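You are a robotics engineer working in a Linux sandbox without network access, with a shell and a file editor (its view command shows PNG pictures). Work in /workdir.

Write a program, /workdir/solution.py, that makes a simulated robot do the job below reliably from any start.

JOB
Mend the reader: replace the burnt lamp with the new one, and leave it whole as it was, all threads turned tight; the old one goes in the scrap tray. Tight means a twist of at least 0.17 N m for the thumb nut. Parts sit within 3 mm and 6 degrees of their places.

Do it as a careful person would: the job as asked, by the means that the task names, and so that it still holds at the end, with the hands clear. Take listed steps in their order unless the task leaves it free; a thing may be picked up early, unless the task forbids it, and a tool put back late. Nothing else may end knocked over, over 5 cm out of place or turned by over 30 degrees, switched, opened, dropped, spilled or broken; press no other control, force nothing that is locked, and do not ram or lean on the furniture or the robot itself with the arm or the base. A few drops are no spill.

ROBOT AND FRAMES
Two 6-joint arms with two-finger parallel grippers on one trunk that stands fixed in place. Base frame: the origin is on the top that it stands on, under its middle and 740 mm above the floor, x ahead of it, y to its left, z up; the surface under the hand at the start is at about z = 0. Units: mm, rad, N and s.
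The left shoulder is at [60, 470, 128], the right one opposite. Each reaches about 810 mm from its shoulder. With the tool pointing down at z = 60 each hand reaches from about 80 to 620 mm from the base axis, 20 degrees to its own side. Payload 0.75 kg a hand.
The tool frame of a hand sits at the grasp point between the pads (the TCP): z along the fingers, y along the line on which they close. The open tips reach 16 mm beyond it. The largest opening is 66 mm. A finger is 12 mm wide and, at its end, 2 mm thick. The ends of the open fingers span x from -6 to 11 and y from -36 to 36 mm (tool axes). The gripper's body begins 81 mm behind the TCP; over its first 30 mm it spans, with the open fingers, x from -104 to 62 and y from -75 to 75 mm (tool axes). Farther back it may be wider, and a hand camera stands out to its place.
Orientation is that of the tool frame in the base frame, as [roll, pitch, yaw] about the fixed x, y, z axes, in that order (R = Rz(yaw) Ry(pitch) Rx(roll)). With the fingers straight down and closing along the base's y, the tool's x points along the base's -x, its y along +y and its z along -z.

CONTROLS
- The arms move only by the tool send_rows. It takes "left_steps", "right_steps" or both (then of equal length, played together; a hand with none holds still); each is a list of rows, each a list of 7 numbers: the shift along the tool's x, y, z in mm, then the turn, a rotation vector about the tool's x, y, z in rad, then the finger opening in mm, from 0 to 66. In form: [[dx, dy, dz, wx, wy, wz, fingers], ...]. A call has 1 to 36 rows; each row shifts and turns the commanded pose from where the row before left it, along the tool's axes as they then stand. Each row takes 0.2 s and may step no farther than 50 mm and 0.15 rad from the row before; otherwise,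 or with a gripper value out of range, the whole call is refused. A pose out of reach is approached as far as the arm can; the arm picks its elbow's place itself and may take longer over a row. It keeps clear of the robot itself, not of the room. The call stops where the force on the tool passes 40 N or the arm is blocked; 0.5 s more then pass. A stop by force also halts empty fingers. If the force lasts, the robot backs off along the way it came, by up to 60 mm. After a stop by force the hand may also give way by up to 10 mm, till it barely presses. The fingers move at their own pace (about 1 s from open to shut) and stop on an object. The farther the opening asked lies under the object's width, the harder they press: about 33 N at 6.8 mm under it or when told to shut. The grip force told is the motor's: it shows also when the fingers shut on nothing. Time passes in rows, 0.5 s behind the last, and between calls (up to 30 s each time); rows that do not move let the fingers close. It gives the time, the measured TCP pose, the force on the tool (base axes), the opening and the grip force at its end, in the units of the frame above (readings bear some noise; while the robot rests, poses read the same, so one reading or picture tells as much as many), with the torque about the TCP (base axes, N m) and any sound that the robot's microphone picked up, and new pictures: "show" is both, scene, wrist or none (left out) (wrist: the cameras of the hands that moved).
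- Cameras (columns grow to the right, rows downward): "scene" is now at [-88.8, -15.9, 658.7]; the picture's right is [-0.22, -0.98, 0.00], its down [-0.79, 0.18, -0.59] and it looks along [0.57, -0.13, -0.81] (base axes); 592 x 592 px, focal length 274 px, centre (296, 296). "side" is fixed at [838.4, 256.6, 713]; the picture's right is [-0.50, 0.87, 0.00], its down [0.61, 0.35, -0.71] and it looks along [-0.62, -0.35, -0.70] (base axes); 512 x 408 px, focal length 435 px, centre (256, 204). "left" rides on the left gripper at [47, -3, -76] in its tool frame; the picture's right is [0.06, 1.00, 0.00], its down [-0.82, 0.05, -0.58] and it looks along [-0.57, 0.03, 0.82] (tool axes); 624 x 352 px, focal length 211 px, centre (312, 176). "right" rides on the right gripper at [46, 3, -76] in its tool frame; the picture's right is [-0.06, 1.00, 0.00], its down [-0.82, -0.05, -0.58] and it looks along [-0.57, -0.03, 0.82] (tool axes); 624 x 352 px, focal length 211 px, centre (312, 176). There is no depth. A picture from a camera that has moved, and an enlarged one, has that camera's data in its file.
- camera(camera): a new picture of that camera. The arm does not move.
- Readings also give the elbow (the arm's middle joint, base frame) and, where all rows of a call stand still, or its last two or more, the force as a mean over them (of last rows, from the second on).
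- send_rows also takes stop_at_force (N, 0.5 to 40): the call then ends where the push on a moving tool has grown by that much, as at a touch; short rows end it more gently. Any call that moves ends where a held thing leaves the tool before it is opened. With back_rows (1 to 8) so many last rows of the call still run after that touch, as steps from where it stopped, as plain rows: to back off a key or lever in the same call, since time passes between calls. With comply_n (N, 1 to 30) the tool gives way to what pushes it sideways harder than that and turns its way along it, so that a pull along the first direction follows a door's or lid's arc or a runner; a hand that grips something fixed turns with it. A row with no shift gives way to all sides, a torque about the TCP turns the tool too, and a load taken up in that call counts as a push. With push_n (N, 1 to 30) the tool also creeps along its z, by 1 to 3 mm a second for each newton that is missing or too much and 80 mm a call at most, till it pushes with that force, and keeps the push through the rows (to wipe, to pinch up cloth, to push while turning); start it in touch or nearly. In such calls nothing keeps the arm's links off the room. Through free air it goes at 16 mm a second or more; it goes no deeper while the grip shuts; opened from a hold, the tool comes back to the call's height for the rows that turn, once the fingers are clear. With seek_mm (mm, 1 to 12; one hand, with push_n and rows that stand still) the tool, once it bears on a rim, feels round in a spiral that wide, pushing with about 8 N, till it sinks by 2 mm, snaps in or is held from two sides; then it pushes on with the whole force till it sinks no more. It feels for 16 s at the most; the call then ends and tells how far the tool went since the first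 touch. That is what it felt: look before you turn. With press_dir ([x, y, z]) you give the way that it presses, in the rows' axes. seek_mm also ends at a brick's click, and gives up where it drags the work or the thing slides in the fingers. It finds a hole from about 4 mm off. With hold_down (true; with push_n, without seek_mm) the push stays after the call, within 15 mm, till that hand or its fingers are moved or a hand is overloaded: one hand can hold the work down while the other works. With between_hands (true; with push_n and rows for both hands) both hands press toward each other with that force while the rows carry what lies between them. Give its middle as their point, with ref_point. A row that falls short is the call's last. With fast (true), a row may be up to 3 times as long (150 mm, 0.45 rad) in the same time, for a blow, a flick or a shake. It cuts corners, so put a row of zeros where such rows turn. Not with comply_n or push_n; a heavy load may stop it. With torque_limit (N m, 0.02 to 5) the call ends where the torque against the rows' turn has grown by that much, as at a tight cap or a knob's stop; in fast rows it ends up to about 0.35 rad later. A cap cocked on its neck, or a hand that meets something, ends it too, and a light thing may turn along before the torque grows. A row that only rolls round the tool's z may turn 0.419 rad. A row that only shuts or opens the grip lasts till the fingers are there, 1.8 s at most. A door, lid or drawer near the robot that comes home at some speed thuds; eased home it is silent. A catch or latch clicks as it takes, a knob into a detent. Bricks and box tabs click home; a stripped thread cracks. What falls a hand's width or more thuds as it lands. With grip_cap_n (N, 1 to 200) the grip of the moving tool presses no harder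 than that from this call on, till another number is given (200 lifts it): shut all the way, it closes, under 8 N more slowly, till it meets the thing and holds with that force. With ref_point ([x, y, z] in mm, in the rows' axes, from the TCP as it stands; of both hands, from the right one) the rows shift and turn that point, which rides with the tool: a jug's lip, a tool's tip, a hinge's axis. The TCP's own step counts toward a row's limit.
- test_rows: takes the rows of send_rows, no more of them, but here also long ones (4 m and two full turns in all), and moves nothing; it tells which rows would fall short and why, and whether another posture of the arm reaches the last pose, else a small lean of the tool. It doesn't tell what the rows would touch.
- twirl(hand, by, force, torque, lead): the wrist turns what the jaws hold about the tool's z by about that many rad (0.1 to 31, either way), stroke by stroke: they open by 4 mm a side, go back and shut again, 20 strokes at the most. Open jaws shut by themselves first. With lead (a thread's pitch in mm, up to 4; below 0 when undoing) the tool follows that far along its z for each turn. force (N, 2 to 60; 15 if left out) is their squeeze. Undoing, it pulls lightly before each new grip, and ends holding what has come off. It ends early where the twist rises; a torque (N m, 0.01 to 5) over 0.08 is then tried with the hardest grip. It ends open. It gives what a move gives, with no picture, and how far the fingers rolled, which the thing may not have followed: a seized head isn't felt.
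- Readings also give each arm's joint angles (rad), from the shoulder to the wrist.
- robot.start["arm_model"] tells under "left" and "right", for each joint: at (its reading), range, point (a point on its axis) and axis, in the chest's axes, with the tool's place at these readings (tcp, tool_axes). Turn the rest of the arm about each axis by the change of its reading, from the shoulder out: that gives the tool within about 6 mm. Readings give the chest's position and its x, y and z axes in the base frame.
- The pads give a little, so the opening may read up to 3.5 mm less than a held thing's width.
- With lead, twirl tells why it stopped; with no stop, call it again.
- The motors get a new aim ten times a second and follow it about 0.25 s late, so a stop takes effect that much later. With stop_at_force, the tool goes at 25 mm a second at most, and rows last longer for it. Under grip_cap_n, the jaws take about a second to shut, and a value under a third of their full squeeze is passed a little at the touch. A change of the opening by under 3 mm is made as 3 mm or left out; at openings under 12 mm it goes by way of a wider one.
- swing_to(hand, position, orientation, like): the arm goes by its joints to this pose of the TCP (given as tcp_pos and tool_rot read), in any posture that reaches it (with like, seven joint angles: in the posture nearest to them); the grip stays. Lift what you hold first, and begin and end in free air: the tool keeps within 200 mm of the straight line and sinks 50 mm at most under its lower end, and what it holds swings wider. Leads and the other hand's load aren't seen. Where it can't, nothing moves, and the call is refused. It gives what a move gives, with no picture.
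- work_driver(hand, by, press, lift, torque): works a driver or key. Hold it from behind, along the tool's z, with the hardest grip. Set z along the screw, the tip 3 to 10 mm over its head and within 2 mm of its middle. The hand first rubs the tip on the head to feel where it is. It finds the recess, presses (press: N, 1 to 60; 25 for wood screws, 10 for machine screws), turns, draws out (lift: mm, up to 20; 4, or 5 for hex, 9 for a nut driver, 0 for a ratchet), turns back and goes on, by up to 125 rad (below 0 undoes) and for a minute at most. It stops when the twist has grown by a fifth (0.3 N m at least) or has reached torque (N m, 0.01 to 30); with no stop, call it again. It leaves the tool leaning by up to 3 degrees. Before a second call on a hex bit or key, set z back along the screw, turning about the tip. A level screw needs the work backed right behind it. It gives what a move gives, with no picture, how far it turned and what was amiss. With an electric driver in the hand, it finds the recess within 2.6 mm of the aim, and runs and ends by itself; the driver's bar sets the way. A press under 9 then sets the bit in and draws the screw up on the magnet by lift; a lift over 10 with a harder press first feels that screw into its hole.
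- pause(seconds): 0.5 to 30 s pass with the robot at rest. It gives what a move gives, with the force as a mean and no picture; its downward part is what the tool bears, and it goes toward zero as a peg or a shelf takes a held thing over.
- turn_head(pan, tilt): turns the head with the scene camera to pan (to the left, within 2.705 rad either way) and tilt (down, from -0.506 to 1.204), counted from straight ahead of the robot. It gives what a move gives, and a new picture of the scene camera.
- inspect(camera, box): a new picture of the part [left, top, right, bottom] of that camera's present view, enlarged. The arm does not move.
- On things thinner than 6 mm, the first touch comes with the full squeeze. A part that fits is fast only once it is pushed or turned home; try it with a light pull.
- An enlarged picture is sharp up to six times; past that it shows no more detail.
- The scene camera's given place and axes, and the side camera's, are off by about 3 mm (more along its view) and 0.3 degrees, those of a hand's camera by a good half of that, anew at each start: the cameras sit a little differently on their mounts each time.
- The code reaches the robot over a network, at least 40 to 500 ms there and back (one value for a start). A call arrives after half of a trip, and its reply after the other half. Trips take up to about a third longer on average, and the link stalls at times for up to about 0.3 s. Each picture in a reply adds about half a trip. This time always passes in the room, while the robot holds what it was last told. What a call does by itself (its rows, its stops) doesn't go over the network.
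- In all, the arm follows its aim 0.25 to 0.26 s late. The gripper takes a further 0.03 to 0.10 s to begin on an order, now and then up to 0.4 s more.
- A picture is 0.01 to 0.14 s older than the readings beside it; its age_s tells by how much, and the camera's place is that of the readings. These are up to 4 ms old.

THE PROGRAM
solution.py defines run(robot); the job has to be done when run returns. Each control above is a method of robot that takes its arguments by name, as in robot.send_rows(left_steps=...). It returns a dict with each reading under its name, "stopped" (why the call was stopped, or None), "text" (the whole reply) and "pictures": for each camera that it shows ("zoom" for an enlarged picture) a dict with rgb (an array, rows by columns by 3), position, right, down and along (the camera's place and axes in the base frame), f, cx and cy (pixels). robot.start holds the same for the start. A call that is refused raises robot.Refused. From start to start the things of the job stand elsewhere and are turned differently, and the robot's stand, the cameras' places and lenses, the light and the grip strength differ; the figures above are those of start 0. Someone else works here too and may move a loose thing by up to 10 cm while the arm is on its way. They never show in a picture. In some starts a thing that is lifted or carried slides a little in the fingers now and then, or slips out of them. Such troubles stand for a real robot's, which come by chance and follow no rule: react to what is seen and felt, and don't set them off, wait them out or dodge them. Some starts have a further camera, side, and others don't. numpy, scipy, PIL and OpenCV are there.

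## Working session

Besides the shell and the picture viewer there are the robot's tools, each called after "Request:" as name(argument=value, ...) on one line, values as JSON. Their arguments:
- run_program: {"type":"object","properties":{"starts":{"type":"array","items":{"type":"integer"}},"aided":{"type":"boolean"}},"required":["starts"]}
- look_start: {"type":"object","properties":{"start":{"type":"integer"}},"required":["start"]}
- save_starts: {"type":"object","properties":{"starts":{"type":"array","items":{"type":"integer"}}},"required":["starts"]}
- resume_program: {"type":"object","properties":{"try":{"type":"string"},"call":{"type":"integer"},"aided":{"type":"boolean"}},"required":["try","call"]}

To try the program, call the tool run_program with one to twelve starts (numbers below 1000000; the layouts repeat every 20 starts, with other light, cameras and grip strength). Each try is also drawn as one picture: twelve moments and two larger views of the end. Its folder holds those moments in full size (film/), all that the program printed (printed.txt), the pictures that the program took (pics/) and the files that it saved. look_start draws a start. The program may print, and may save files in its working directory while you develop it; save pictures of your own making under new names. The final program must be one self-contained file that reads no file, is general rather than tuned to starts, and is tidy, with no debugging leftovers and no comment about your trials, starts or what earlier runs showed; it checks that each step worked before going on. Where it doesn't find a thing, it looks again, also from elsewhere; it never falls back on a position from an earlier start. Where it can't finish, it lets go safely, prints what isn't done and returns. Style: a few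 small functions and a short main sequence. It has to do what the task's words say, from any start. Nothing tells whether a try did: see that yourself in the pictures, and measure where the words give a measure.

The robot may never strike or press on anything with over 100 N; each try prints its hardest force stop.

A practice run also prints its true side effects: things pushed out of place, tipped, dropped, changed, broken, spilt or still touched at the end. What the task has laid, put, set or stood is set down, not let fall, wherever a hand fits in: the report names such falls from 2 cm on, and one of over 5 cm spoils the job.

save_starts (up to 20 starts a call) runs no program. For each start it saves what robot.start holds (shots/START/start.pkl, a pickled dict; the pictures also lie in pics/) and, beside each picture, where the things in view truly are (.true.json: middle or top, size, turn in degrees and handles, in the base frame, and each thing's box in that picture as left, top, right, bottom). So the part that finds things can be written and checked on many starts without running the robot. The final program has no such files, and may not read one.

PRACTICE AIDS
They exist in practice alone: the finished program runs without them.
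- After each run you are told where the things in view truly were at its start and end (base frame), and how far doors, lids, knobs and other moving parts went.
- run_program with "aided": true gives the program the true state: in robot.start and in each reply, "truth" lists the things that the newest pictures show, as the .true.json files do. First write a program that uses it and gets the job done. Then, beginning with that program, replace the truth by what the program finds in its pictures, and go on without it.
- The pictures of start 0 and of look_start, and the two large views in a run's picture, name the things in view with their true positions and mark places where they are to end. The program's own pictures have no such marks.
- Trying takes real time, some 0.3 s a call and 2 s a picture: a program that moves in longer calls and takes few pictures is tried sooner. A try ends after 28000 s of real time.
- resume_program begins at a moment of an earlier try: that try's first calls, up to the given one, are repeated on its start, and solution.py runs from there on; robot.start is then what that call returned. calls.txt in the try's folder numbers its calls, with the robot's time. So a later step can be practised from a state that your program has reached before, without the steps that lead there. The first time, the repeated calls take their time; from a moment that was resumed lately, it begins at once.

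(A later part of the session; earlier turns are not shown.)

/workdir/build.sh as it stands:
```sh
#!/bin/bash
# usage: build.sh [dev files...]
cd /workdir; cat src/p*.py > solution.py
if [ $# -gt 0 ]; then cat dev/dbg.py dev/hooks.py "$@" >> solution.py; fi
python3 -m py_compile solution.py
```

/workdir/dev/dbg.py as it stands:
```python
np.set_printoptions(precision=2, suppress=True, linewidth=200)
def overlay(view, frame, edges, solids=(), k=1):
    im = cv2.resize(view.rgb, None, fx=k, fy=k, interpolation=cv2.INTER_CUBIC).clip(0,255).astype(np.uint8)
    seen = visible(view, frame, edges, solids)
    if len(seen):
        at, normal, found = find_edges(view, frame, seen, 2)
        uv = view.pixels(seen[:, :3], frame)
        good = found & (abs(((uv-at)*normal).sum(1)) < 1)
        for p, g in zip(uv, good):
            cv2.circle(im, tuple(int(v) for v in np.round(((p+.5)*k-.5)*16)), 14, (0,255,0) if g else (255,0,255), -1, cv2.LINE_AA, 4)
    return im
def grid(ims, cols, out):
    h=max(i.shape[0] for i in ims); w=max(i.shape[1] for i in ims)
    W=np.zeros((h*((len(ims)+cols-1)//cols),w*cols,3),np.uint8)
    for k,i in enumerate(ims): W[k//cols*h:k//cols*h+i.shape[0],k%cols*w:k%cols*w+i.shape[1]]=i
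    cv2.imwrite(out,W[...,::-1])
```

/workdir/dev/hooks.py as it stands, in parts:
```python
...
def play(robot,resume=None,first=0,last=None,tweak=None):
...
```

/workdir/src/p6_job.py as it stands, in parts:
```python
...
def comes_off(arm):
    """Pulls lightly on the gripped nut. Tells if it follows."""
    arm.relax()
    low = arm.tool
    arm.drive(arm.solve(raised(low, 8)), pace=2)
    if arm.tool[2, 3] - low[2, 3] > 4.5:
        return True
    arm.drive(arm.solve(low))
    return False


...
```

```bash
cd /workdir; grep -v "^\[[0-9]*\] *go \|fit share" runs/032_start4/log.txt | cut -c1-200 | head -120
```

```text
[688] ===== 11 screw on the thumb nut 1
[688] > fetch _ thumb nut 1 [278.5  98.9  94. ] yaw 0.3 tilt [0. 0.] 
[688]  > pick _ left thumb nut 1 [278.5  98.9  94. ] yaw 0.3 tilt [0. 0.] 0.26 
[692]    !! look Failed('the thumb nut 1 is not where it was')
[692]   !! pick Failed('the thumb nut 1 is not where it was')
[692]  !! fetch Failed('the thumb nut 1 is not where it was')
[692] > recover _ 
[694]  > seek _ thumb nut 1 [330.6 231.6  -1. ] yaw 0.1 tilt [0. 0.] 
[694]   > seek_from_above _ thumb nut 1 
[699]  > empty_hands _ 
[699] > fetch _ thumb nut 1 [278.5  98.9  94. ] yaw 0.3 tilt [0. 0.] 
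[699]  > pick _ left thumb nut 1 [278.5  98.9  94. ] yaw 0.3 tilt [0. 0.] 0.26 
[703]   look thumb nut 1 [270.8 159.6  -0.6] yaw -0.0 tilt [0. 0.] TRUE [275.0, 158.0, 8.0] yaw 61.0 tilt 0 est-true [-4.2  1.6 -1.1]
[706]   look thumb nut 1 [270.8 159.7   0.5] yaw 0.0 tilt [0. 0.] TRUE [275.0, 158.0, 8.0] yaw 61.0 tilt 0 est-true [-4.2  1.7  0. ]
[710]   t=1414.2 grip left [270.4 162.2  19.3] yaw -75.0 tilt [-3.7 13.5] F [-1.5, 1.3, 0.0] T [-0.02, -0.12, 0.01] w 23.3 33.0 
[711] > empty_hands _ 
[711]  > put_down _ left [330. 230.   0.] yaw -0.0 tilt [0. 0.] 
[722]   t=1438.6 lowered 0.8 calls 8 left [332.2 228.8  19.6] yaw -74.7 tilt [-4.4 14.5] F [-2.8, -0.5, 14.4] T [0.05, 0.25, 0.08] w 23.3 32.9 
[727]   look thumb nut 1 [333.6 225.2  -0.6] yaw 0.3 tilt [0. 0.] TRUE [339.0, 224.0, 8.0] yaw 60.0 tilt 0 est-true [-5.4  1.2 -1.1]
[727] > fetch _ thumb nut 1 [278.5  98.9  94. ] yaw 0.3 tilt [0. 0.] 
[727]  > pick _ left thumb nut 1 [278.5  98.9  94. ] yaw 0.3 tilt [0. 0.] 0.26 
[731]   look thumb nut 1 [333.7 226.    0. ] yaw 0.3 tilt [0. 0.] TRUE [339.0, 224.0, 8.0] yaw 60.0 tilt 0 est-true [-5.3  2.  -0.5]
[733]   look thumb nut 1 [333.5 226.3   0.9] yaw 0.3 tilt [0. 0.] TRUE [339.0, 224.0, 8.0] yaw 60.0 tilt 0 est-true [-5.5  2.3  0.4]
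[735]   t=1460.2 grip left [333.5 226.6  19.9] yaw -44.6 tilt [-0.2  0.2] F [4.4, -3.6, 0.0] T [0.13, 0.05, -0.04] w 23.0 33.5 
[740] load thumb nut 1 0.6136363636363636 held [-1.46  0.   20.64] change [-1.32  0.13  1.63] [ 0. -0. -0.] TRUE [285.0, 96.0, 126.0] yaw -148.0 tilt 1 est-true [-4.9  2.   0.6]
[750] t=1494.2 lowered -0.8 calls 6 left [278.3  98.1 113.8] yaw 106.7 tilt [ 0.3 -0.3] F [-0.9, 0.2, 12.4] T [0.23, 0.15, 0.14] w 23.3 33.4 
[751] roll -5.83 q6 -2.888 twist 0.13 z 112.6 w 23.0 
[754] comes_off False z 112.6 [(np.float64(0.1), -1.1), (np.float64(0.2), -15.6), (np.float64(0.1), 3.1)]
[759] t=1517.8 grip left [277.8 100.2 112.8] yaw 104.0 tilt [ 0.1 -0.2] F [-1.2, 2.5, 0.7] T [0.0, -0.09, 0.02] w 23.3 33.6 
[761] roll -5.78 q6 -2.888 twist 0.13 z 111.7 w 23.3 
[765] t=1534.2 grip left [278.2  98.7 111.8] yaw 104.3 tilt [ 0.2 -0. ] F [-0.4, 1.2, 0.4] T [-0.21, 0.12, -0.08] w 23.3 32.9 
[767] roll -5.79 q6 -2.887 twist 0.1 z 110.9 w 23.3 
[771] t=1550.5 grip left [278.3  98.3 109.7] yaw 103.8 tilt [0. 0.] F [-0.9, 0.4, -0.6] T [-0.21, 0.19, 0.04] w 23.3 32.6 
[773] roll -5.78 q6 -2.886 twist 0.12 z 108.8 w 23.3 
[777] t=1566.0 grip left [278.4  98.4 110.9] yaw 103.7 tilt [-0.   0.2] F [-1.1, 0.1, -0.1] T [-0.05, -0.08, 0.01] w 23.3 33.1 
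[779] roll -5.78 q6 -2.888 twist 0.15 z 110.1 w 23.3 
[783] t=1580.9 grip left [278.2  99.1 108. ] yaw 103.8 tilt [ 0.1 -0.2] F [1.0, -2.2, -0.1] T [-0.06, 0.21, -0.08] w 23.3 33.2 
[785] roll -5.78 q6 -2.892 twist 0.13 z 107.0 w 23.3 
[789] t=1596.6 grip left [277.9  99.5 106.9] yaw 103.1 tilt [ 0.1 -0.3] F [1.0, -1.5, 0.6] T [0.03, 0.15, -0.05] w 23.3 33.0 
[791]     note: stopped in row 18 (left hand): the torque grew by the amount asked; the commanded pose is now the measured one
[791] roll -5.77 q6 -0.550 twist -0.33 z 106.2 w 23.3 stopped in row 18 (left hand): the torque grew by the amount asked; the commanded pose is now the measured one
[798]  t=1617.2 grip left [278.5  98.6 105. ] yaw -3.1 tilt [-0.1 -0.1] F [5.0, -7.5, 1.5] T [-0.07, 0.18, -0.03] w 23.3 33.0 
[799]  roll -0.05 q6 0.988 twist 0.42 z 105.1 w 23.3 
[800]  roll -0.05 q6 0.939 twist 0.43 z 105.0 w 23.3 
[801]  roll -0.05 q6 0.889 twist 0.47 z 105.0 w 23.3 
[802]  roll -0.05 q6 0.845 twist 0.53 z 105.0 w 23.3 
[803]  roll -0.05 q6 0.796 twist 0.52 z 105.0 w 23.3 
[803] wrench True calls 12
[805] STATE 12 t 1626.3
[805] ===== 12 screw on the thumb nut 2
[805] > fetch _ thumb nut 2 [373.    5.5  94. ] yaw 0.3 tilt [0. 0.] 
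[805]  > pick _ left thumb nut 2 [373.    5.5  94. ] yaw 0.3 tilt [0. 0.] 0.26 
[810]   look thumb nut 2 [269.4 232.6  -0.7] yaw -0.1 tilt [0. 0.] TRUE [274.0, 231.0, 8.0] yaw 66.0 tilt 0 est-true [-4.6  1.6 -1.2]
[813]   look thumb nut 2 [269.2 232.9   0.4] yaw -0.1 tilt [0. 0.] TRUE [274.0, 231.0, 8.0] yaw 66.0 tilt 0 est-true [-4.8  1.9 -0.1]
[815]   t=1644.2 grip left [270.  232.1  19.7] yaw -30.1 tilt [-0.2  0.3] F [0.9, -0.7, 0.0] T [0.01, 0.07, 0.08] w 23.8 33.0 
[820] load thumb nut 2 0.6744186046511628 held [ 0.17  0.16 20.24] change [-1.03 -0.16  0.89] [ 0. -0.  0.] TRUE [373.0, 11.0, 129.0] yaw -153.0 tilt 0 est-true [-5.2  3.   0.8]
[839] t=1694.5 lowered -0.6 calls 6 left [371.9   6.4 113.6] yaw 110.1 tilt [ 0.  -0.5] F [8.5, -12.8, 8.1] T [0.17, 0.36, 0.0] w 23.5 33.4 
[840] roll -5.84 q6 -2.888 twist 0.09 z 112.8 w 23.5 
[843] comes_off False z 112.8 [(np.float64(0.0), -7.3), (np.float64(0.1), -5.0), (np.float64(0.0), 6.6)]
[847] t=1715.6 grip left [372.6   4.6 113.4] yaw 106.8 tilt [0.1 0. ] F [0.4, -1.3, 0.9] T [-0.01, 0.21, -0.02] w 23.5 33.2 
[849] roll -5.78 q6 -2.887 twist 0.14 z 112.5 w 23.3 
[853] t=1732.5 grip left [372.    6.3 111.5] yaw 107.2 tilt [ 0.2 -0.3] F [8.9, -12.8, 6.3] T [0.23, 0.05, 0.03] w 23.5 33.4 
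[855] roll -5.79 q6 -2.887 twist 0.07 z 110.7 w 23.5 
[860] t=1749.7 grip left [372.7   4.4 110.8] yaw 107.0 tilt [ 0.1 -0.2] F [-3.7, 4.0, 0.2] T [-0.05, -0.14, -0.03] w 23.3 33.0 
[862] roll -5.78 q6 -2.888 twist 0.12 z 109.7 w 23.3 
[868] t=1769.8 grip left [372.2   5.4 110. ] yaw 107.2 tilt [-0.  -0.1] F [4.7, -7.7, 2.2] T [0.14, -0.02, 0.01] w 23.5 32.9 
[870] roll -5.79 q6 -2.886 twist 0.11 z 109.1 w 23.3 
[875] t=1789.1 grip left [372.7   4.6 110.4] yaw 107.2 tilt [-0.1  0.3] F [0.2, 0.7, -0.3] T [0.06, -0.06, -0.02] w 23.3 33.3 
[877] roll -5.79 q6 -2.890 twist 0.11 z 109.6 w 23.3 
[883] t=1808.2 grip left [372.4   5.3 110.2] yaw 107.2 tilt [0.1 0.1] F [1.9, -2.5, 0.6] T [0.05, 0.03, 0.0] w 23.3 32.8 
[885]     note: stopped in row 19 (left hand): the torque grew by the amount asked; the commanded pose is now the measured one
[885] roll -5.78 q6 -0.752 twist -0.44 z 109.8 w 23.3 stopped in row 19 (left hand): the torque grew by the amount asked; the commanded pose is now the measured one
[892]  t=1827.6 grip left [372.9   5.2 105. ] yaw 0.8 tilt [ 0.2 -0.1] F [2.5, -4.6, 0.6] T [0.14, 0.07, -0.01] w 23.8 33.3 
[893]  roll -0.05 q6 0.988 twist 0.38 z 105.0 w 23.8 
[894]  roll -0.05 q6 0.935 twist 0.32 z 105.0 w 23.5 
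[895]  roll -0.05 q6 0.886 twist 0.29 z 105.2 w 23.5 
[896]  roll -0.05 q6 0.839 twist 0.32 z 105.2 w 23.3 
[897]  roll -0.05 q6 0.792 twist 0.49 z 105.3 w 23.3 
[898]  roll -0.05 q6 0.743 twist 0.54 z 105.2 w 23.3 
[898] wrench True calls 13
[900] STATE 13 t 1838.1
```

```bash
cd /workdir; sed -i 's/low\[2, 3\] > 4.5:/low[2, 3] > 3:/' src/p6_job.py; cat > dev/r.py <<'EOF'
def run(robot):
    play(robot)
EOF
./build.sh dev/r.py
```

```text
(no output)
```

Request:
run_program(starts=[32,33,34,35,36,37,38,39,22,25,27,29], aided=true)

```text
start 32: the program ran to its end; ended at 1959 s after 986 calls; force stops 0; side effects: none; picture: runs/033_start32/film.png
truly, at the start (base frame, mm): new lamp middle [324.0, 239.0, 6.0], turned 145.0 degrees; reader cover middle [330.0, 100.0, 81.0], turned -90.0 degrees; thumb nut middle [283.0, 147.0, 95.0], turned -90.0 degrees; thumb nut middle [377.0, 147.0, 95.0], turned -90.0 degrees; thumb nut middle [283.0, 53.0, 95.0], turned -90.0 degrees; thumb nut middle [377.0, 53.0, 95.0], turned -90.0 degrees; scrap top [420.0, -160.0, 4.0], turned -90.0 degrees; scrap tray middle [420.0, -160.0, 15.0], turned -90.0 degrees; leaflet middle [571.0, 137.0, 133.0], turned -91.0 degrees
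truly, at the end (base frame, mm): new lamp middle [330.0, 100.0, 64.0], turned -23.0 degrees; reader cover middle [329.0, 100.0, 81.0], turned -90.0 degrees; thumb nut middle [283.0, 147.0, 95.0], turned -119.0 degrees; thumb nut middle [377.0, 147.0, 95.0], turned -127.0 degrees; thumb nut middle [283.0, 53.0, 95.0], turned 147.0 degrees; thumb nut middle [377.0, 53.0, 95.0], turned -165.0 degrees; burnt lamp middle [429.0, -159.0, 10.0], turned -135.0 degrees; scrap top [420.0, -160.0, 4.0], turned -90.0 degrees; scrap tray middle [420.0, -160.0, 15.0], turned -90.0 degrees; leaflet middle [571.0, 137.0, 133.0], turned -91.0 degrees

start 33: the program ran to its end; ended at 1502 s after 730 calls; force stops 0; side effects: cr nut3 is still touched; cr nut0 is still touched; picture: runs/033_start33/film.png
truly, at the start (base frame, mm): new lamp middle [183.0, -25.0, 6.0], turned 129.0 degrees; reader cover middle [280.0, 100.0, 81.0], turned -90.0 degrees; thumb nut middle [233.0, 147.0, 95.0], turned -90.0 degrees; thumb nut middle [327.0, 147.0, 95.0], turned -90.0 degrees; thumb nut middle [233.0, 53.0, 95.0], turned -90.0 degrees; thumb nut middle [327.0, 53.0, 95.0], turned -90.0 degrees; scrap top [370.0, -160.0, 4.0], turned -90.0 degrees; leaflet middle [456.0, 175.0, 133.0], turned -90.0 degrees; scrap tray middle [370.0, -160.0, 15.0], turned -90.0 degrees
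truly, at the end (base frame, mm): new lamp middle [280.0, 100.0, 64.0], turned 120.0 degrees; reader cover middle [280.0, 100.0, 81.0], turned -90.0 degrees; thumb nut middle [233.0, 147.0, 95.0], turned 167.0 degrees; thumb nut middle [184.0, 269.0, 8.0], turned 71.0 degrees; thumb nut middle [125.0, 217.0, 8.0], turned 62.0 degrees; thumb nut middle [245.0, 277.0, 20.0], turned 64.0 degrees; burnt lamp middle [379.0, -159.0, 10.0], turned -61.0 degrees; scrap top [370.0, -160.0, 4.0], turned -90.0 degrees; leaflet middle [456.0, 175.0, 133.0], turned -90.0 degrees; scrap tray middle [370.0, -160.0, 15.0], turned -90.0 degrees
Trouble: something is in the way of the thumb nut 2.
Trouble: something is in the way of the thumb nut 2.
Trouble: something is in the way of the thumb nut 2.
Trouble: something is in the way of the thumb nut 2.
Trouble: something is in the way of the thumb nut 2.
FAILED Failed('it went wrong five times')

start 34: the program ran to its end; ended at 76 s after 37 calls; force stops 0; side effects: none; picture: runs/033_start34/film.png
truly, at the start (base frame, mm): new lamp middle [211.0, -111.0, 6.0], turned -21.0 degrees; reader cover middle [280.0, 100.0, 81.0], turned -90.0 degrees; thumb nut middle [233.0, 147.0, 95.0], turned -90.0 degrees; thumb nut middle [327.0, 147.0, 95.0], turned -90.0 degrees; thumb nut middle [233.0, 53.0, 95.0], turned -90.0 degrees; thumb nut middle [327.0, 53.0, 95.0], turned -90.0 degrees; scrap top [351.0, -108.0, 4.0], turned -21.0 degrees; scrap tray middle [351.0, -108.0, 15.0], turned -21.0 degrees; leaflet middle [564.0, 101.0, 133.0], turned -91.0 degrees
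truly, at the end (base frame, mm): new lamp middle [211.0, -111.0, 6.0], turned -21.0 degrees; reader cover middle [280.0, 100.0, 81.0], turned -90.0 degrees; thumb nut middle [233.0, 147.0, 95.0], turned -90.0 degrees; thumb nut middle [327.0, 147.0, 95.0], turned -90.0 degrees; thumb nut middle [233.0, 53.0, 95.0], turned -90.0 degrees; thumb nut middle [327.0, 53.0, 95.0], turned -90.0 degrees; scrap top [351.0, -108.0, 4.0], turned -21.0 degrees; scrap tray middle [351.0, -108.0, 15.0], turned -21.0 degrees; leaflet middle [564.0, 101.0, 133.0], turned -91.0 degrees
Trouble: the left camera does not show the fingers.
Trouble: the left camera does not show the fingers.
Trouble: the left camera does not show the fingers.
Trouble: the left camera does not show the fingers.
Trouble: the left camera does not show the fingers.
FAILED Failed('it went wrong five times')

start 35: the program ran to its end; ended at 2223 s after 1044 calls; force stops 0; side effects: none; picture: runs/033_start35/film.png
truly, at the start (base frame, mm): new lamp middle [177.0, 96.0, 6.0], turned -94.0 degrees; reader cover middle [280.0, 100.0, 81.0], turned -90.0 degrees; thumb nut middle [233.0, 147.0, 95.0], turned -90.0 degrees; thumb nut middle [327.0, 147.0, 95.0], turned -90.0 degrees; thumb nut middle [233.0, 53.0, 95.0], turned -90.0 degrees; thumb nut middle [327.0, 53.0, 95.0], turned -90.0 degrees; scrap top [233.0, -148.0, 4.0], turned -103.0 degrees; scrap tray middle [233.0, -148.0, 15.0], turned -103.0 degrees; leaflet middle [528.0, 60.0, 133.0], turned -84.0 degrees
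truly, at the end (base frame, mm): new lamp middle [280.0, 100.0, 64.0], turned 0.0 degrees; reader cover middle [281.0, 100.0, 81.0], turned -90.0 degrees; thumb nut middle [233.0, 147.0, 95.0], turned 179.0 degrees; thumb nut middle [327.0, 147.0, 95.0], turned -133.0 degrees; thumb nut middle [233.0, 53.0, 95.0], turned -161.0 degrees; thumb nut middle [327.0, 53.0, 95.0], turned 177.0 degrees; burnt lamp middle [234.0, -147.0, 10.0], turned -165.0 degrees; scrap top [233.0, -148.0, 4.0], turned -103.0 degrees; scrap tray middle [233.0, -148.0, 15.0], turned -103.0 degrees; leaflet middle [528.0, 60.0, 133.0], turned -84.0 degrees

start 36: the program ran to its end; ended at 1916 s after 994 calls; force stops 0; side effects: none; picture: runs/033_start36/film.png
truly, at the start (base frame, mm): new lamp middle [112.0, 48.0, 6.0], turned 112.0 degrees; reader cover middle [280.0, 50.0, 81.0], turned -90.0 degrees; thumb nut middle [233.0, 97.0, 95.0], turned -90.0 degrees; thumb nut middle [327.0, 97.0, 95.0], turned -90.0 degrees; thumb nut middle [233.0, 3.0, 95.0], turned -90.0 degrees; thumb nut middle [327.0, 3.0, 95.0], turned -90.0 degrees; scrap top [370.0, -210.0, 4.0], turned -90.0 degrees; leaflet middle [490.0, 110.0, 133.0], turned -91.0 degrees; scrap tray middle [370.0, -210.0, 15.0], turned -90.0 degrees
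truly, at the end (base frame, mm): new lamp middle [280.0, 49.0, 64.0], turned 150.0 degrees; reader cover middle [280.0, 49.0, 81.0], turned -90.0 degrees; thumb nut middle [233.0, 97.0, 95.0], turned 173.0 degrees; thumb nut middle [327.0, 97.0, 95.0], turned -165.0 degrees; thumb nut middle [233.0, 3.0, 95.0], turned -148.0 degrees; thumb nut middle [327.0, 3.0, 95.0], turned -126.0 degrees; burnt lamp middle [371.0, -209.0, 10.0], turned -149.0 degrees; scrap top [370.0, -210.0, 4.0], turned -90.0 degrees; scrap tray middle [370.0, -210.0, 15.0], turned -90.0 degrees; leaflet middle [490.0, 110.0, 133.0], turned -91.0 degrees

start 37: the program ran to its end; ended at 2038 s after 1019 calls; force stops 0; side effects: none; picture: runs/033_start37/film.png
truly, at the start (base frame, mm): new lamp middle [280.0, 246.0, 6.0], turned -154.0 degrees; reader cover middle [330.0, 100.0, 81.0], turned -90.0 degrees; thumb nut middle [283.0, 147.0, 95.0], turned -90.0 degrees; thumb nut middle [377.0, 147.0, 95.0], turned -90.0 degrees; thumb nut middle [283.0, 53.0, 95.0], turned -90.0 degrees; thumb nut middle [377.0, 53.0, 95.0], turned -90.0 degrees; scrap top [360.0, -135.0, 4.0], turned -19.0 degrees; scrap tray middle [360.0, -135.0, 15.0], turned -19.0 degrees; leaflet middle [529.0, 199.0, 133.0], turned -87.0 degrees
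truly, at the end (base frame, mm): new lamp middle [330.0, 100.0, 64.0], turned 150.0 degrees; reader cover middle [331.0, 99.0, 81.0], turned -90.0 degrees; thumb nut middle [283.0, 147.0, 95.0], turned 72.0 degrees; thumb nut middle [377.0, 147.0, 95.0], turned -178.0 degrees; thumb nut middle [283.0, 53.0, 95.0], turned -176.0 degrees; thumb nut middle [377.0, 53.0, 95.0], turned -133.0 degrees; burnt lamp middle [360.0, -135.0, 10.0], turned -93.0 degrees; scrap top [360.0, -135.0, 4.0], turned -19.0 degrees; leaflet middle [529.0, 199.0, 133.0], turned -87.0 degrees; scrap tray middle [360.0, -135.0, 15.0], turned -19.0 degrees
Trouble: the left arm fell short of [280. 142. 108.].

start 38: the program ran to its end; ended at 1718 s after 928 calls; force stops 0; side effects: none; picture: runs/033_start38/film.png
truly, at the start (base frame, mm): new lamp middle [65.0, -222.0, 6.0], turned -19.0 degrees; reader cover middle [230.0, 50.0, 81.0], turned -90.0 degrees; thumb nut middle [183.0, 97.0, 95.0], turned -90.0 degrees; thumb nut middle [277.0, 97.0, 95.0], turned -90.0 degrees; thumb nut middle [183.0, 3.0, 95.0], turned -90.0 degrees; thumb nut middle [277.0, 3.0, 95.0], turned -90.0 degrees; scrap top [289.0, -100.0, 4.0], turned 90.0 degrees; leaflet middle [498.0, 64.0, 133.0], turned -93.0 degrees; scrap tray middle [289.0, -100.0, 15.0], turned 90.0 degrees
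truly, at the end (base frame, mm): new lamp middle [230.0, 49.0, 64.0], turned -30.0 degrees; reader cover middle [230.0, 50.0, 81.0], turned -90.0 degrees; thumb nut middle [183.0, 97.0, 95.0], turned -167.0 degrees; thumb nut middle [277.0, 97.0, 95.0], turned -179.0 degrees; thumb nut middle [183.0, 3.0, 95.0], turned -164.0 degrees; thumb nut middle [277.0, 3.0, 95.0], turned 175.0 degrees; burnt lamp middle [293.0, -98.0, 10.0], turned -164.0 degrees; scrap top [289.0, -100.0, 4.0], turned 90.0 degrees; scrap tray middle [289.0, -100.0, 15.0], turned 90.0 degrees; leaflet middle [498.0, 64.0, 133.0], turned -93.0 degrees

start 39: the program ran to its end; ended at 2162 s after 978 calls; force stops 0; side effects: none; picture: runs/033_start39/film.png
truly, at the start (base frame, mm): new lamp middle [268.0, -10.0, 6.0], turned -78.0 degrees; reader cover middle [280.0, 100.0, 81.0], turned -90.0 degrees; thumb nut middle [233.0, 147.0, 95.0], turned -90.0 degrees; thumb nut middle [327.0, 147.0, 95.0], turned -90.0 degrees; thumb nut middle [233.0, 53.0, 95.0], turned -90.0 degrees; thumb nut middle [327.0, 53.0, 95.0], turned -90.0 degrees; scrap top [273.0, -162.0, 4.0], turned 123.0 degrees; scrap tray middle [273.0, -162.0, 15.0], turned 123.0 degrees; leaflet middle [533.0, 130.0, 133.0], turned -86.0 degrees
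truly, at the end (base frame, mm): new lamp middle [280.0, 100.0, 64.0], turned -60.0 degrees; reader cover middle [281.0, 99.0, 81.0], turned -90.0 degrees; thumb nut middle [233.0, 147.0, 95.0], turned 176.0 degrees; thumb nut middle [327.0, 147.0, 95.0], turned -164.0 degrees; thumb nut middle [233.0, 53.0, 95.0], turned -152.0 degrees; thumb nut middle [327.0, 53.0, 95.0], turned 155.0 degrees; burnt lamp middle [274.0, -160.0, 10.0], turned -117.0 degrees; scrap top [273.0, -162.0, 4.0], turned 124.0 degrees; scrap tray middle [273.0, -162.0, 15.0], turned 124.0 degrees; leaflet middle [533.0, 130.0, 133.0], turned -86.0 degrees

start 22: the program ran to its end; ended at 961 s after 497 calls; force stops 0; side effects: none; picture: runs/033_start22/film.png
truly, at the start (base frame, mm): new lamp middle [373.0, 7.0, 6.0], turned 53.0 degrees; reader cover middle [280.0, 0.0, 81.0], turned -90.0 degrees; thumb nut middle [233.0, 47.0, 95.0], turned -90.0 degrees; thumb nut middle [327.0, 47.0, 95.0], turned -90.0 degrees; thumb nut middle [233.0, -47.0, 95.0], turned -90.0 degrees; thumb nut middle [327.0, -47.0, 95.0], turned -90.0 degrees; scrap top [378.0, -149.0, 4.0], turned 98.0 degrees; leaflet middle [559.0, 0.0, 133.0], turned -90.0 degrees; scrap tray middle [378.0, -149.0, 15.0], turned 98.0 degrees
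truly, at the end (base frame, mm): new lamp middle [373.0, 7.0, 6.0], turned 53.0 degrees; diffuser ring middle [353.0, 204.0, 6.0], turned -46.0 degrees; reader cover middle [103.0, 235.0, 23.0], turned -105.0 degrees; thumb nut middle [284.0, 173.0, 8.0], turned 64.0 degrees; thumb nut middle [223.0, 173.0, 8.0], turned 66.0 degrees; thumb nut middle [212.0, -174.0, 8.0], turned 68.0 degrees; thumb nut middle [273.0, -172.0, 8.0], turned 60.0 degrees; burnt lamp middle [378.0, -150.0, 10.0], turned -158.0 degrees; scrap top [378.0, -148.0, 4.0], turned 98.0 degrees; leaflet middle [559.0, 0.0, 133.0], turned -90.0 degrees; scrap tray middle [378.0, -148.0, 15.0], turned 98.0 degrees
Trouble: the left arm does not reach [375.  11.  37.].
Trouble: the left arm does not reach [375.  11.  36.].
Trouble: the left arm does not reach [375.  11.  37.].
Trouble: the left arm does not reach [375.  11.  37.].
Trouble: the left arm does not reach [375.  11.  36.].
FAILED Failed('it went wrong five times')

start 25: the program ran to its end; ended at 1874 s after 990 calls; force stops 0; side effects: none; picture: runs/033_start25/film.png
truly, at the start (base frame, mm): new lamp middle [152.0, -84.0, 6.0], turned 115.0 degrees; reader cover middle [280.0, 50.0, 81.0], turned -90.0 degrees; thumb nut middle [233.0, 97.0, 95.0], turned -90.0 degrees; thumb nut middle [327.0, 97.0, 95.0], turned -90.0 degrees; thumb nut middle [233.0, 3.0, 95.0], turned -90.0 degrees; thumb nut middle [327.0, 3.0, 95.0], turned -90.0 degrees; scrap top [352.0, -135.0, 4.0], turned 33.0 degrees; scrap tray middle [352.0, -135.0, 15.0], turned 33.0 degrees; leaflet middle [559.0, 50.0, 133.0], turned -90.0 degrees
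truly, at the end (base frame, mm): new lamp middle [280.0, 50.0, 64.0], turned 120.0 degrees; reader cover middle [280.0, 49.0, 81.0], turned -90.0 degrees; thumb nut middle [233.0, 97.0, 95.0], turned 173.0 degrees; thumb nut middle [327.0, 97.0, 95.0], turned -164.0 degrees; thumb nut middle [233.0, 3.0, 95.0], turned -154.0 degrees; thumb nut middle [327.0, 3.0, 95.0], turned -167.0 degrees; burnt lamp middle [352.0, -134.0, 10.0], turned -71.0 degrees; scrap top [352.0, -135.0, 4.0], turned 33.0 degrees; scrap tray middle [352.0, -135.0, 15.0], turned 33.0 degrees
Trouble: the thumb nut 1 is not where it was.

start 27: the program ran to its end; ended at 1576 s after 785 calls; force stops 0; side effects: none; picture: runs/033_start27/film.png
truly, at the start (base frame, mm): new lamp middle [128.0, 37.0, 6.0], turned 54.0 degrees; reader cover middle [280.0, 50.0, 81.0], turned -90.0 degrees; thumb nut middle [233.0, 97.0, 95.0], turned -90.0 degrees; thumb nut middle [327.0, 97.0, 95.0], turned -90.0 degrees; thumb nut middle [233.0, 3.0, 95.0], turned -90.0 degrees; thumb nut middle [327.0, 3.0, 95.0], turned -90.0 degrees; scrap top [194.0, -151.0, 4.0], turned 71.0 degrees; scrap tray middle [194.0, -151.0, 15.0], turned 71.0 degrees; leaflet middle [539.0, 2.0, 133.0], turned -88.0 degrees
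truly, at the end (base frame, mm): new lamp middle [128.0, 37.0, 6.0], turned 54.0 degrees; reader cover middle [280.0, 50.0, 81.0], turned -90.0 degrees; thumb nut middle [276.0, 221.0, 8.0], turned 64.0 degrees; thumb nut middle [205.0, 221.0, 8.0], turned 70.0 degrees; thumb nut middle [197.0, -157.0, 12.0], turned 71.0 degrees; thumb nut middle [307.0, -155.0, 8.0], turned 66.0 degrees; scrap top [194.0, -151.0, 4.0], turned 71.0 degrees; scrap tray middle [194.0, -151.0, 15.0], turned 71.0 degrees; leaflet middle [539.0, 2.0, 133.0], turned -88.0 degrees
Trouble: the thumb nut 4 is not where it was.
Trouble: the thumb nut 4 is nowhere to be seen.
Trouble: the thumb nut 4 is nowhere to be seen.
Trouble: the thumb nut 4 is nowhere to be seen.
Trouble: the thumb nut 4 is nowhere to be seen.
FAILED Failed('it went wrong five times')

start 29: the program ran to its end; ended at 1872 s after 1012 calls; force stops 0; side effects: none; picture: runs/033_start29/film.png
truly, at the start (base frame, mm): new lamp middle [159.0, 74.0, 6.0], turned 49.0 degrees; reader cover middle [280.0, 100.0, 81.0], turned -90.0 degrees; thumb nut middle [233.0, 147.0, 95.0], turned -90.0 degrees; thumb nut middle [327.0, 147.0, 95.0], turned -90.0 degrees; thumb nut middle [233.0, 53.0, 95.0], turned -90.0 degrees; thumb nut middle [327.0, 53.0, 95.0], turned -90.0 degrees; scrap top [362.0, -115.0, 4.0], turned -27.0 degrees; scrap tray middle [362.0, -115.0, 15.0], turned -27.0 degrees; leaflet middle [565.0, 93.0, 133.0], turned -91.0 degrees
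truly, at the end (base frame, mm): new lamp middle [281.0, 100.0, 64.0], turned 120.0 degrees; reader cover middle [281.0, 99.0, 81.0], turned -90.0 degrees; thumb nut middle [233.0, 147.0, 95.0], turned 178.0 degrees; thumb nut middle [327.0, 147.0, 95.0], turned -174.0 degrees; thumb nut middle [233.0, 53.0, 95.0], turned -137.0 degrees; thumb nut middle [327.0, 53.0, 95.0], turned 170.0 degrees; burnt lamp middle [363.0, -115.0, 10.0], turned -96.0 degrees; scrap top [362.0, -115.0, 4.0], turned -27.0 degrees; scrap tray middle [362.0, -115.0, 15.0], turned -27.0 degrees; leaflet middle [565.0, 93.0, 133.0], turned -91.0 degrees
Trouble: the new lamp is not where it was.
```

```bash
cd /workdir; f() { grep -v "fit share" runs/033_start$1/log.txt | grep -m1 -B$2 -A$3 '!!' | cut -c1-230; }; echo == 33; f 33 22 3; echo == 27; f 27 16 22; echo == 37; f 37 8 12
```

```text
== 33
[678] go left [228.5 148.5 126.7] yaw -31.8 tilt [ 0.3 -0. ] None calls 1 miss [ 0.3 -1.2  1. ] [-0.1  0.  -0.5] t=1400.7
[678] STATE 12 t 1400.7
[678] ===== 12 screw on the thumb nut 2
[678] > fetch _ thumb nut 2 [322.3  53.6  94. ] yaw -0.1 tilt [0. 0.] 
[678]  > pick _ left thumb nut 2 [322.3  53.6  94. ] yaw -0.1 tilt [0. 0.] 0.26 
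[680]   go left [227.  148.9 141.9] yaw -31.3 tilt [0.5 0. ] None calls 1 miss [-0.9  0.6  1.1] [ 0.1  0.1 -0.3] t=1404.0
[681]   go left [ 99.2 155.8 141.9] yaw -90.0 tilt [  0.  -14.2] None calls 1 miss [ 0.2 -1.2  2.7] [-0.6 -0.1 -0.6] t=1408.1
[682]   go left [ 99.2 155.8  80.7] yaw -90.0 tilt [  0.  -14.2] None calls 1 miss [-0.2  3.1 -1. ] [ 0.1 -0.1 -0.2] t=1410.1
[683]   look thumb nut 2 [ 99.4 158.5   1.8] yaw 0.0 tilt [0. 0.] TRUE [104.0, 157.0, 8.0] yaw 64.0 tilt 0 est-true [-4.6  1.5  1.3]
[684]   go left [ 99.4 155.8  81.7] yaw -90.0 tilt [  0.  -14.2] None calls 1 miss [-0.9  2.   0.9] [-0.1  0.1 -0.1] t=1412.5
[686]   go left [ 99.4 155.8  40.4] yaw -90.0 tilt [  0.  -14.2] 1.5 calls 2 miss [-0.1  1.5 -0.6] [0.3 0.  0.1] t=1416.3
[687]   look thumb nut 2 [ 99.3 158.4   1.3] yaw 0.0 tilt [0. 0.] TRUE [104.0, 157.0, 8.0] yaw 64.0 tilt 0 est-true [-4.7  1.4  0.8]
[688]   go left [ 99.3 155.7  20.5] yaw -90.0 tilt [  0.  -14.2] 1 calls 1 miss [ 0.2 -0.1 -1.3] [ 0.1  0.  -0.2] t=1418.6
[689]   t=1420.2 grip left [ 99.  155.8  21.8] yaw -89.7 tilt [  0.  -14.1] F [-0.3, 0.9, 0.2] T [-0.03, -0.04, 0.01] w 23.8 33.1 
[690]   go left [ 99.  155.8  36.8] yaw -89.7 tilt [  0.  -14.1] None calls 1 miss [-0.2 -0.5  1.2] [-0.  -0.   0.1] t=1422.8
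[690] > empty_hands _ 
[690]  > put_down _ left [240. 280.   0.] yaw -0.0 tilt [0. 0.] 
[691]   go left [ 99.2 156.3  73.5] yaw -89.8 tilt [  0.1 -14.1] None calls 1 miss [-0.1  0.6  1.2] [-0.1 -0.1  0.1] t=1425.0
[692]   go left [239.7 277.4  73.5] yaw -89.8 tilt [  0.  -14.1] None calls 1 miss [ 1.3 -0.2 -0.6] [ 0.2  0.2 -0. ] t=1428.0
[693]   go left [239.7 277.4  65.5] yaw -89.8 tilt [  0.  -14.1] None calls 1 miss [ 1.4 -1.5  0.3] [-0.2 -0.3 -0.2] t=1429.8
[694]   go left [239.7 277.4  34.5] yaw -89.8 tilt [  0.  -14.1] 3 calls 1 miss [ 0.1  1.1 -1.7] [ 0.2 -0.  -0. ] t=1432.2
[698]   t=1440.5 lowered 13.1 calls 4 left [242.3 274.5  33.6] yaw -90.2 tilt [ -0.7 -13. ] F [-3.3, 9.4, 19.3] T [-2.85, -0.24, -0.64] w 23.8 33.3 
[698]   !! put_down Failed('something is in the way of the thumb nut 2')
[698]  !! empty_hands Failed('something is in the way of the thumb nut 2')
[698] > recover _ 
[699]  > empty_hands _ 
== 27
[330] go right [236.9  -0.1 112.1] yaw -96.0 tilt [0. 0.] 1.3 calls 1 miss [-0.4 -0.4 -0.6] [-0.1  0.1 -0.2] t=666.0
[331] t=667.4 grip right [235.9   0.5 112.8] yaw -95.7 tilt [0. 0.] F [1.1, 3.7, 0.1] T [-0.1, 0.05, -0.04] w 23.1 32.9 
[335] go right [236.9  -0.1 113. ] yaw -95.9 tilt [0. 0.] 1.3 calls 1 miss [ 0.5 -0.1  0. ] [-0.1  0.  -0.5] t=677.2
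[336] t=678.6 grip right [235.9   0.  112.9] yaw -95.4 tilt [-0.  0.] F [2.1, 8.2, 2.1] T [-0.05, -0.08, -0.05] w 23.1 33.4 
[340] go right [236.9  -0.1 113.5] yaw 70.3 tilt [-0. -0.] 1.3 calls 1 miss [-0.3 -0.9  0. ] [-0.1  0.1 -0.2] t=687.3
[341] t=688.7 grip right [236.6   0.9 113.5] yaw 70.5 tilt [ 0.  -0.1] F [-0.4, 1.2, -0.3] T [0.11, -0.03, -0.03] w 23.8 33.0 
[343] comes_off True z 113.5 [(np.float64(0.1), -0.2), (np.float64(6.4), 0.0)]
[344] go right [236.    0.7 125.9] yaw 70.5 tilt [ 0.2 -0.1] None calls 1 miss [ 0.2 -0.2  1.3] [-0.  -0.1  0.1] t=694.4
[344] > put_down _ right [ 200. -160.    0.] yaw -0.0 tilt [0. 0.] 
[345]  go right [235.8   1.  140.6] yaw 70.4 tilt [ 0.2 -0.2] None calls 1 miss [1.  1.3 2.3] [ 0.2 -0.2 -0.1] t=696.2
[346]  go right [ 199.8 -159.   140.6] yaw 70.6 tilt [ 0.  -0.1] None calls 1 miss [ 1.5  0.7 -1.7] [ 0.   0.1 -0.2] t=698.8
[347]  go right [ 199.8 -159.    64.5] yaw 70.6 tilt [ 0.  -0.1] None calls 1 miss [-1.   3.1  0.7] [ 0.4 -0.5  0.1] t=700.9
[348]  go right [ 199.8 -159.    33.5] yaw 70.6 tilt [ 0.  -0.1] 3 calls 1 miss [-0.3 -0.1  0.2] [ 0.3 -0.  -0.3] t=703.1
[354]  t=712.8 lowered 4.8 calls 6 right [ 199.8 -159.7   24.2] yaw 70.8 tilt [ 0.1 -0.1] F [-0.9, -1.7, 15.3] T [-0.2, 0.04, -0.03] w 23.8 32.4 
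[357]  go right [ 199.1 -160.1   42.5] yaw 70.7 tilt [0.3 0.1] None calls 1 miss [-1.1 -3.5 -3.1] [-0.4  0.2 -0. ] t=717.3
[358]  go right [ 200.1 -156.6   80.7] yaw 70.7 tilt [ 0.1 -0.3] None calls 1 miss [ 0.5  0.5 -0.5] [ 0.  -0.  -0.1] t=719.1
[359]   !! look Failed('the thumb nut 4 is not where it was')
[359]  !! put_down Failed('the thumb nut 4 is not where it was')
[359] > recover _ 
[361]  > seek _ thumb nut 4 [ 199.3 -161.4    4.8] yaw 0.2 tilt [0. 0.] 
[361]   > seek_from_above _ thumb nut 4 
[362]    go right [ 199.9 -156.9  240. ] yaw 70.8 tilt [ 0.1 -0.3] None calls 1 miss [-0.2 -1.3 -1.5] [-0.1 -0.  -0.1] t=724.3
[363]    go right [ 300.  -390.1  240. ] yaw 18.4 tilt [-0. -0.] None calls 1 miss [-0.6  2.1 -0.7] [-0.1  0.5  0.2] t=727.7
[366]   > seek_by_hand _ thumb nut 4 [ 199.31 -161.41    4.81] 
[367]    go right [ 199.3 -161.4  240.7] yaw 65.7 tilt [-0. -0.] None calls 1 miss [-2.5  1.5  1.2] [-0.  -0.3  0. ] t=733.2
[368]    go right [ 199.3 -161.4  210. ] yaw 65.7 tilt [-0. -0.] None calls 1 miss [-0.   0.9  0.7] [ 0.1  0.1 -0.3] t=734.8
[371]    go right [ 199.3 -162.3  240. ] yaw 66.0 tilt [-0.1  0.1] None calls 1 miss [0.2 0.4 0.4] [-0.1 -0.1  0. ] t=737.5
[372]    go right [ 300.  -390.1  240. ] yaw 18.4 tilt [-0. -0.] None calls 1 miss [ 0.9 -0.5 -0.4] [-0.2  0.3  0.2] t=740.7
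[373]    go left [167.8 -18.6 240.6] yaw -77.6 tilt [-0.  0.] None calls 1 miss [ 0.6  0.3 -2. ] [ 0.1 -0.1 -0.3] t=745.1
[374]    go left [171.7 -36.1 210. ] yaw -77.6 tilt [-0.  0.] None calls 1 miss [ 1.  -1.7 -3.4] [ 0.1 -0.1 -0.1] t=746.9
[377]    go left [167.3 -19.5 240. ] yaw -77.4 tilt [0.1 0.1] None calls 1 miss [-0.7  3.   6.2] [-0.2 -0.  -0. ] t=749.5
[378]    go left [300.  390.1 240. ] yaw -18.4 tilt [-0.  0.] None calls 1 miss [-1.9  1.7 -1.2] [ 0.1  0.6 -0.1] t=753.9
[379]    go left [300.  390.1 240. ] yaw -18.4 tilt [-0.  0.] None calls 1 miss [-1.6  0.2 -1.2] [ 0.3  0.4 -0.1] t=755.5
[380]    go right [151.1 -73.8 240.4] yaw 31.2 tilt [-0. -0.] None calls 1 miss [ 0.   0.5 -0.1] [ 0.  -0.3 -0.1] t=759.3
[381]    go right [151.1 -73.8 210. ] yaw 31.2 tilt [-0. -0.] None calls 1 miss [ 0.8 -1.   0.5] [-0.1 -0.1  0.1] t=761.1
[384]    go right [150.3 -72.8 240. ] yaw 31.1 tilt [ 0.1 -0.1] None calls 1 miss [0.3 1.1 0.2] [ 0. -0.  0.] t=763.6
[385]    go right [ 300.  -390.1  240. ] yaw 18.4 tilt [-0. -0.] None calls 1 miss [ 0.6  0.6 -1. ] [-0.1  0.3 -0.1] t=767.7
[386]    go left [222.   -3.  241.2] yaw -116.9 tilt [0. 0.] None calls 1 miss [ 2.1 -1.1  1.2] [ 0.  -0.3  0.1] t=772.9
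[387]    go left [227.9 -20.3 210. ] yaw -116.9 tilt [0. 0.] None calls 1 miss [-0.3  0.9  0.2] [ 0.1 -0.2  0. ] t=774.6
== 37
[650] t=1297.5 grip left [280.2 142.8 109.2] yaw 113.1 tilt [ 0.  -0.1] F [4.2, -4.5, 1.8] T [0.13, 0.26, -0.05] w 23.2 32.5 
[652] roll -5.79 q6 -2.894 twist 0.12 z 108.4 w 23.2 
[655] go left [280.4 142.4 108.9] yaw 113.0 tilt [ 0. -0.] 1.3 calls 1 miss [-0.2  0.1 -0.7] [ 0.2  0.  -0.1] t=1309.6
[656] t=1311.1 grip left [280.5 142.7 109.7] yaw 112.8 tilt [-0.1  0.1] F [-0.2, 1.5, -0.4] T [-0.07, -0.08, 0.07] w 23.2 33.0 
[658] roll -5.78 q6 -2.892 twist 0.16 z 108.7 w 23.2 
[661] go left [280.4 142.4 108. ] yaw 112.6 tilt [ 0. -0.] 1.3 calls 1 miss [0.9 0.5 0.2] [ 0.2 -0.   0.3] t=1323.4
[662] t=1324.9 grip left [280.6 142.4 107.7] yaw 112.2 tilt [-0.2  0.1] F [-0.6, 2.3, 0.0] T [-0.08, -0.29, 0.01] w 23.1 32.5 
[664] roll -5.77 q6 -2.890 twist 0.32 z 106.8 w 23.1 
[667]  !! go Failed('the left arm fell short of [280. 142. 108.]')
[667] > recover _ 
[669]  > empty_hands _ 
[671] go left [243.2 123.5 144. ] yaw 105.0 tilt [2.6 0.5] None calls 1 miss [ 1.   0.4 -1.3] [ 0.1 -0.   0.5] t=1346.5
[672] go left [280.4 142.4 144. ] yaw -56.1 tilt [-0.  0.] None calls 1 miss [-0.5  0.3  0.3] [-0.3 -0.   0.4] t=1354.0
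[673] go left [280.4 142.4 136. ] yaw -56.1 tilt [-0.  0.] None calls 1 miss [ 0.1 -0.6 -0.8] [-0.1  0.1  0.4] t=1355.8
[674] go left [280.4 142.4 124. ] yaw -56.1 tilt [-0.  0.] 1.5 calls 1 miss [-0.8  0.7  0.2] [0.  0.2 0.3] t=1357.5
[677] go left [280.4 142.4 107.5] yaw -56.1 tilt [-0.  0.] 1.5 calls 3 miss [ 0.7 -0.5  1.1] [-0.2 -0.2  0.3] t=1362.7
[682] go left [280.4 142.4 107.5] yaw 113.4 tilt [ 0. -0.] 1.3 calls 3 miss [0.1 0.2 1.7] [0.1 0.1 0.1] t=1371.4
[683] t=1372.9 grip left [280.7 142.2 105.9] yaw 113.4 tilt [-0.1  0.1] F [2.2, -3.4, 0.6] T [0.14, 0.01, -0.01] w 23.2 32.5 
[685]     note: stopped in row 3 (left hand): the torque grew by the amount asked; the commanded pose is now the measured one
[685] roll -5.79 q6 2.618 twist -0.37 z 106.0 w 23.2 stopped in row 3 (left hand): the torque grew by the amount asked; the commanded pose is now the measured one
[690]  go left [280.4 142.4 107.5] yaw 7.2 tilt [-0. -0.] 1.3 calls 3 miss [ 0.5 -1.2 -0. ] [-0.3 -0.2 -0.7] t=1383.8
```

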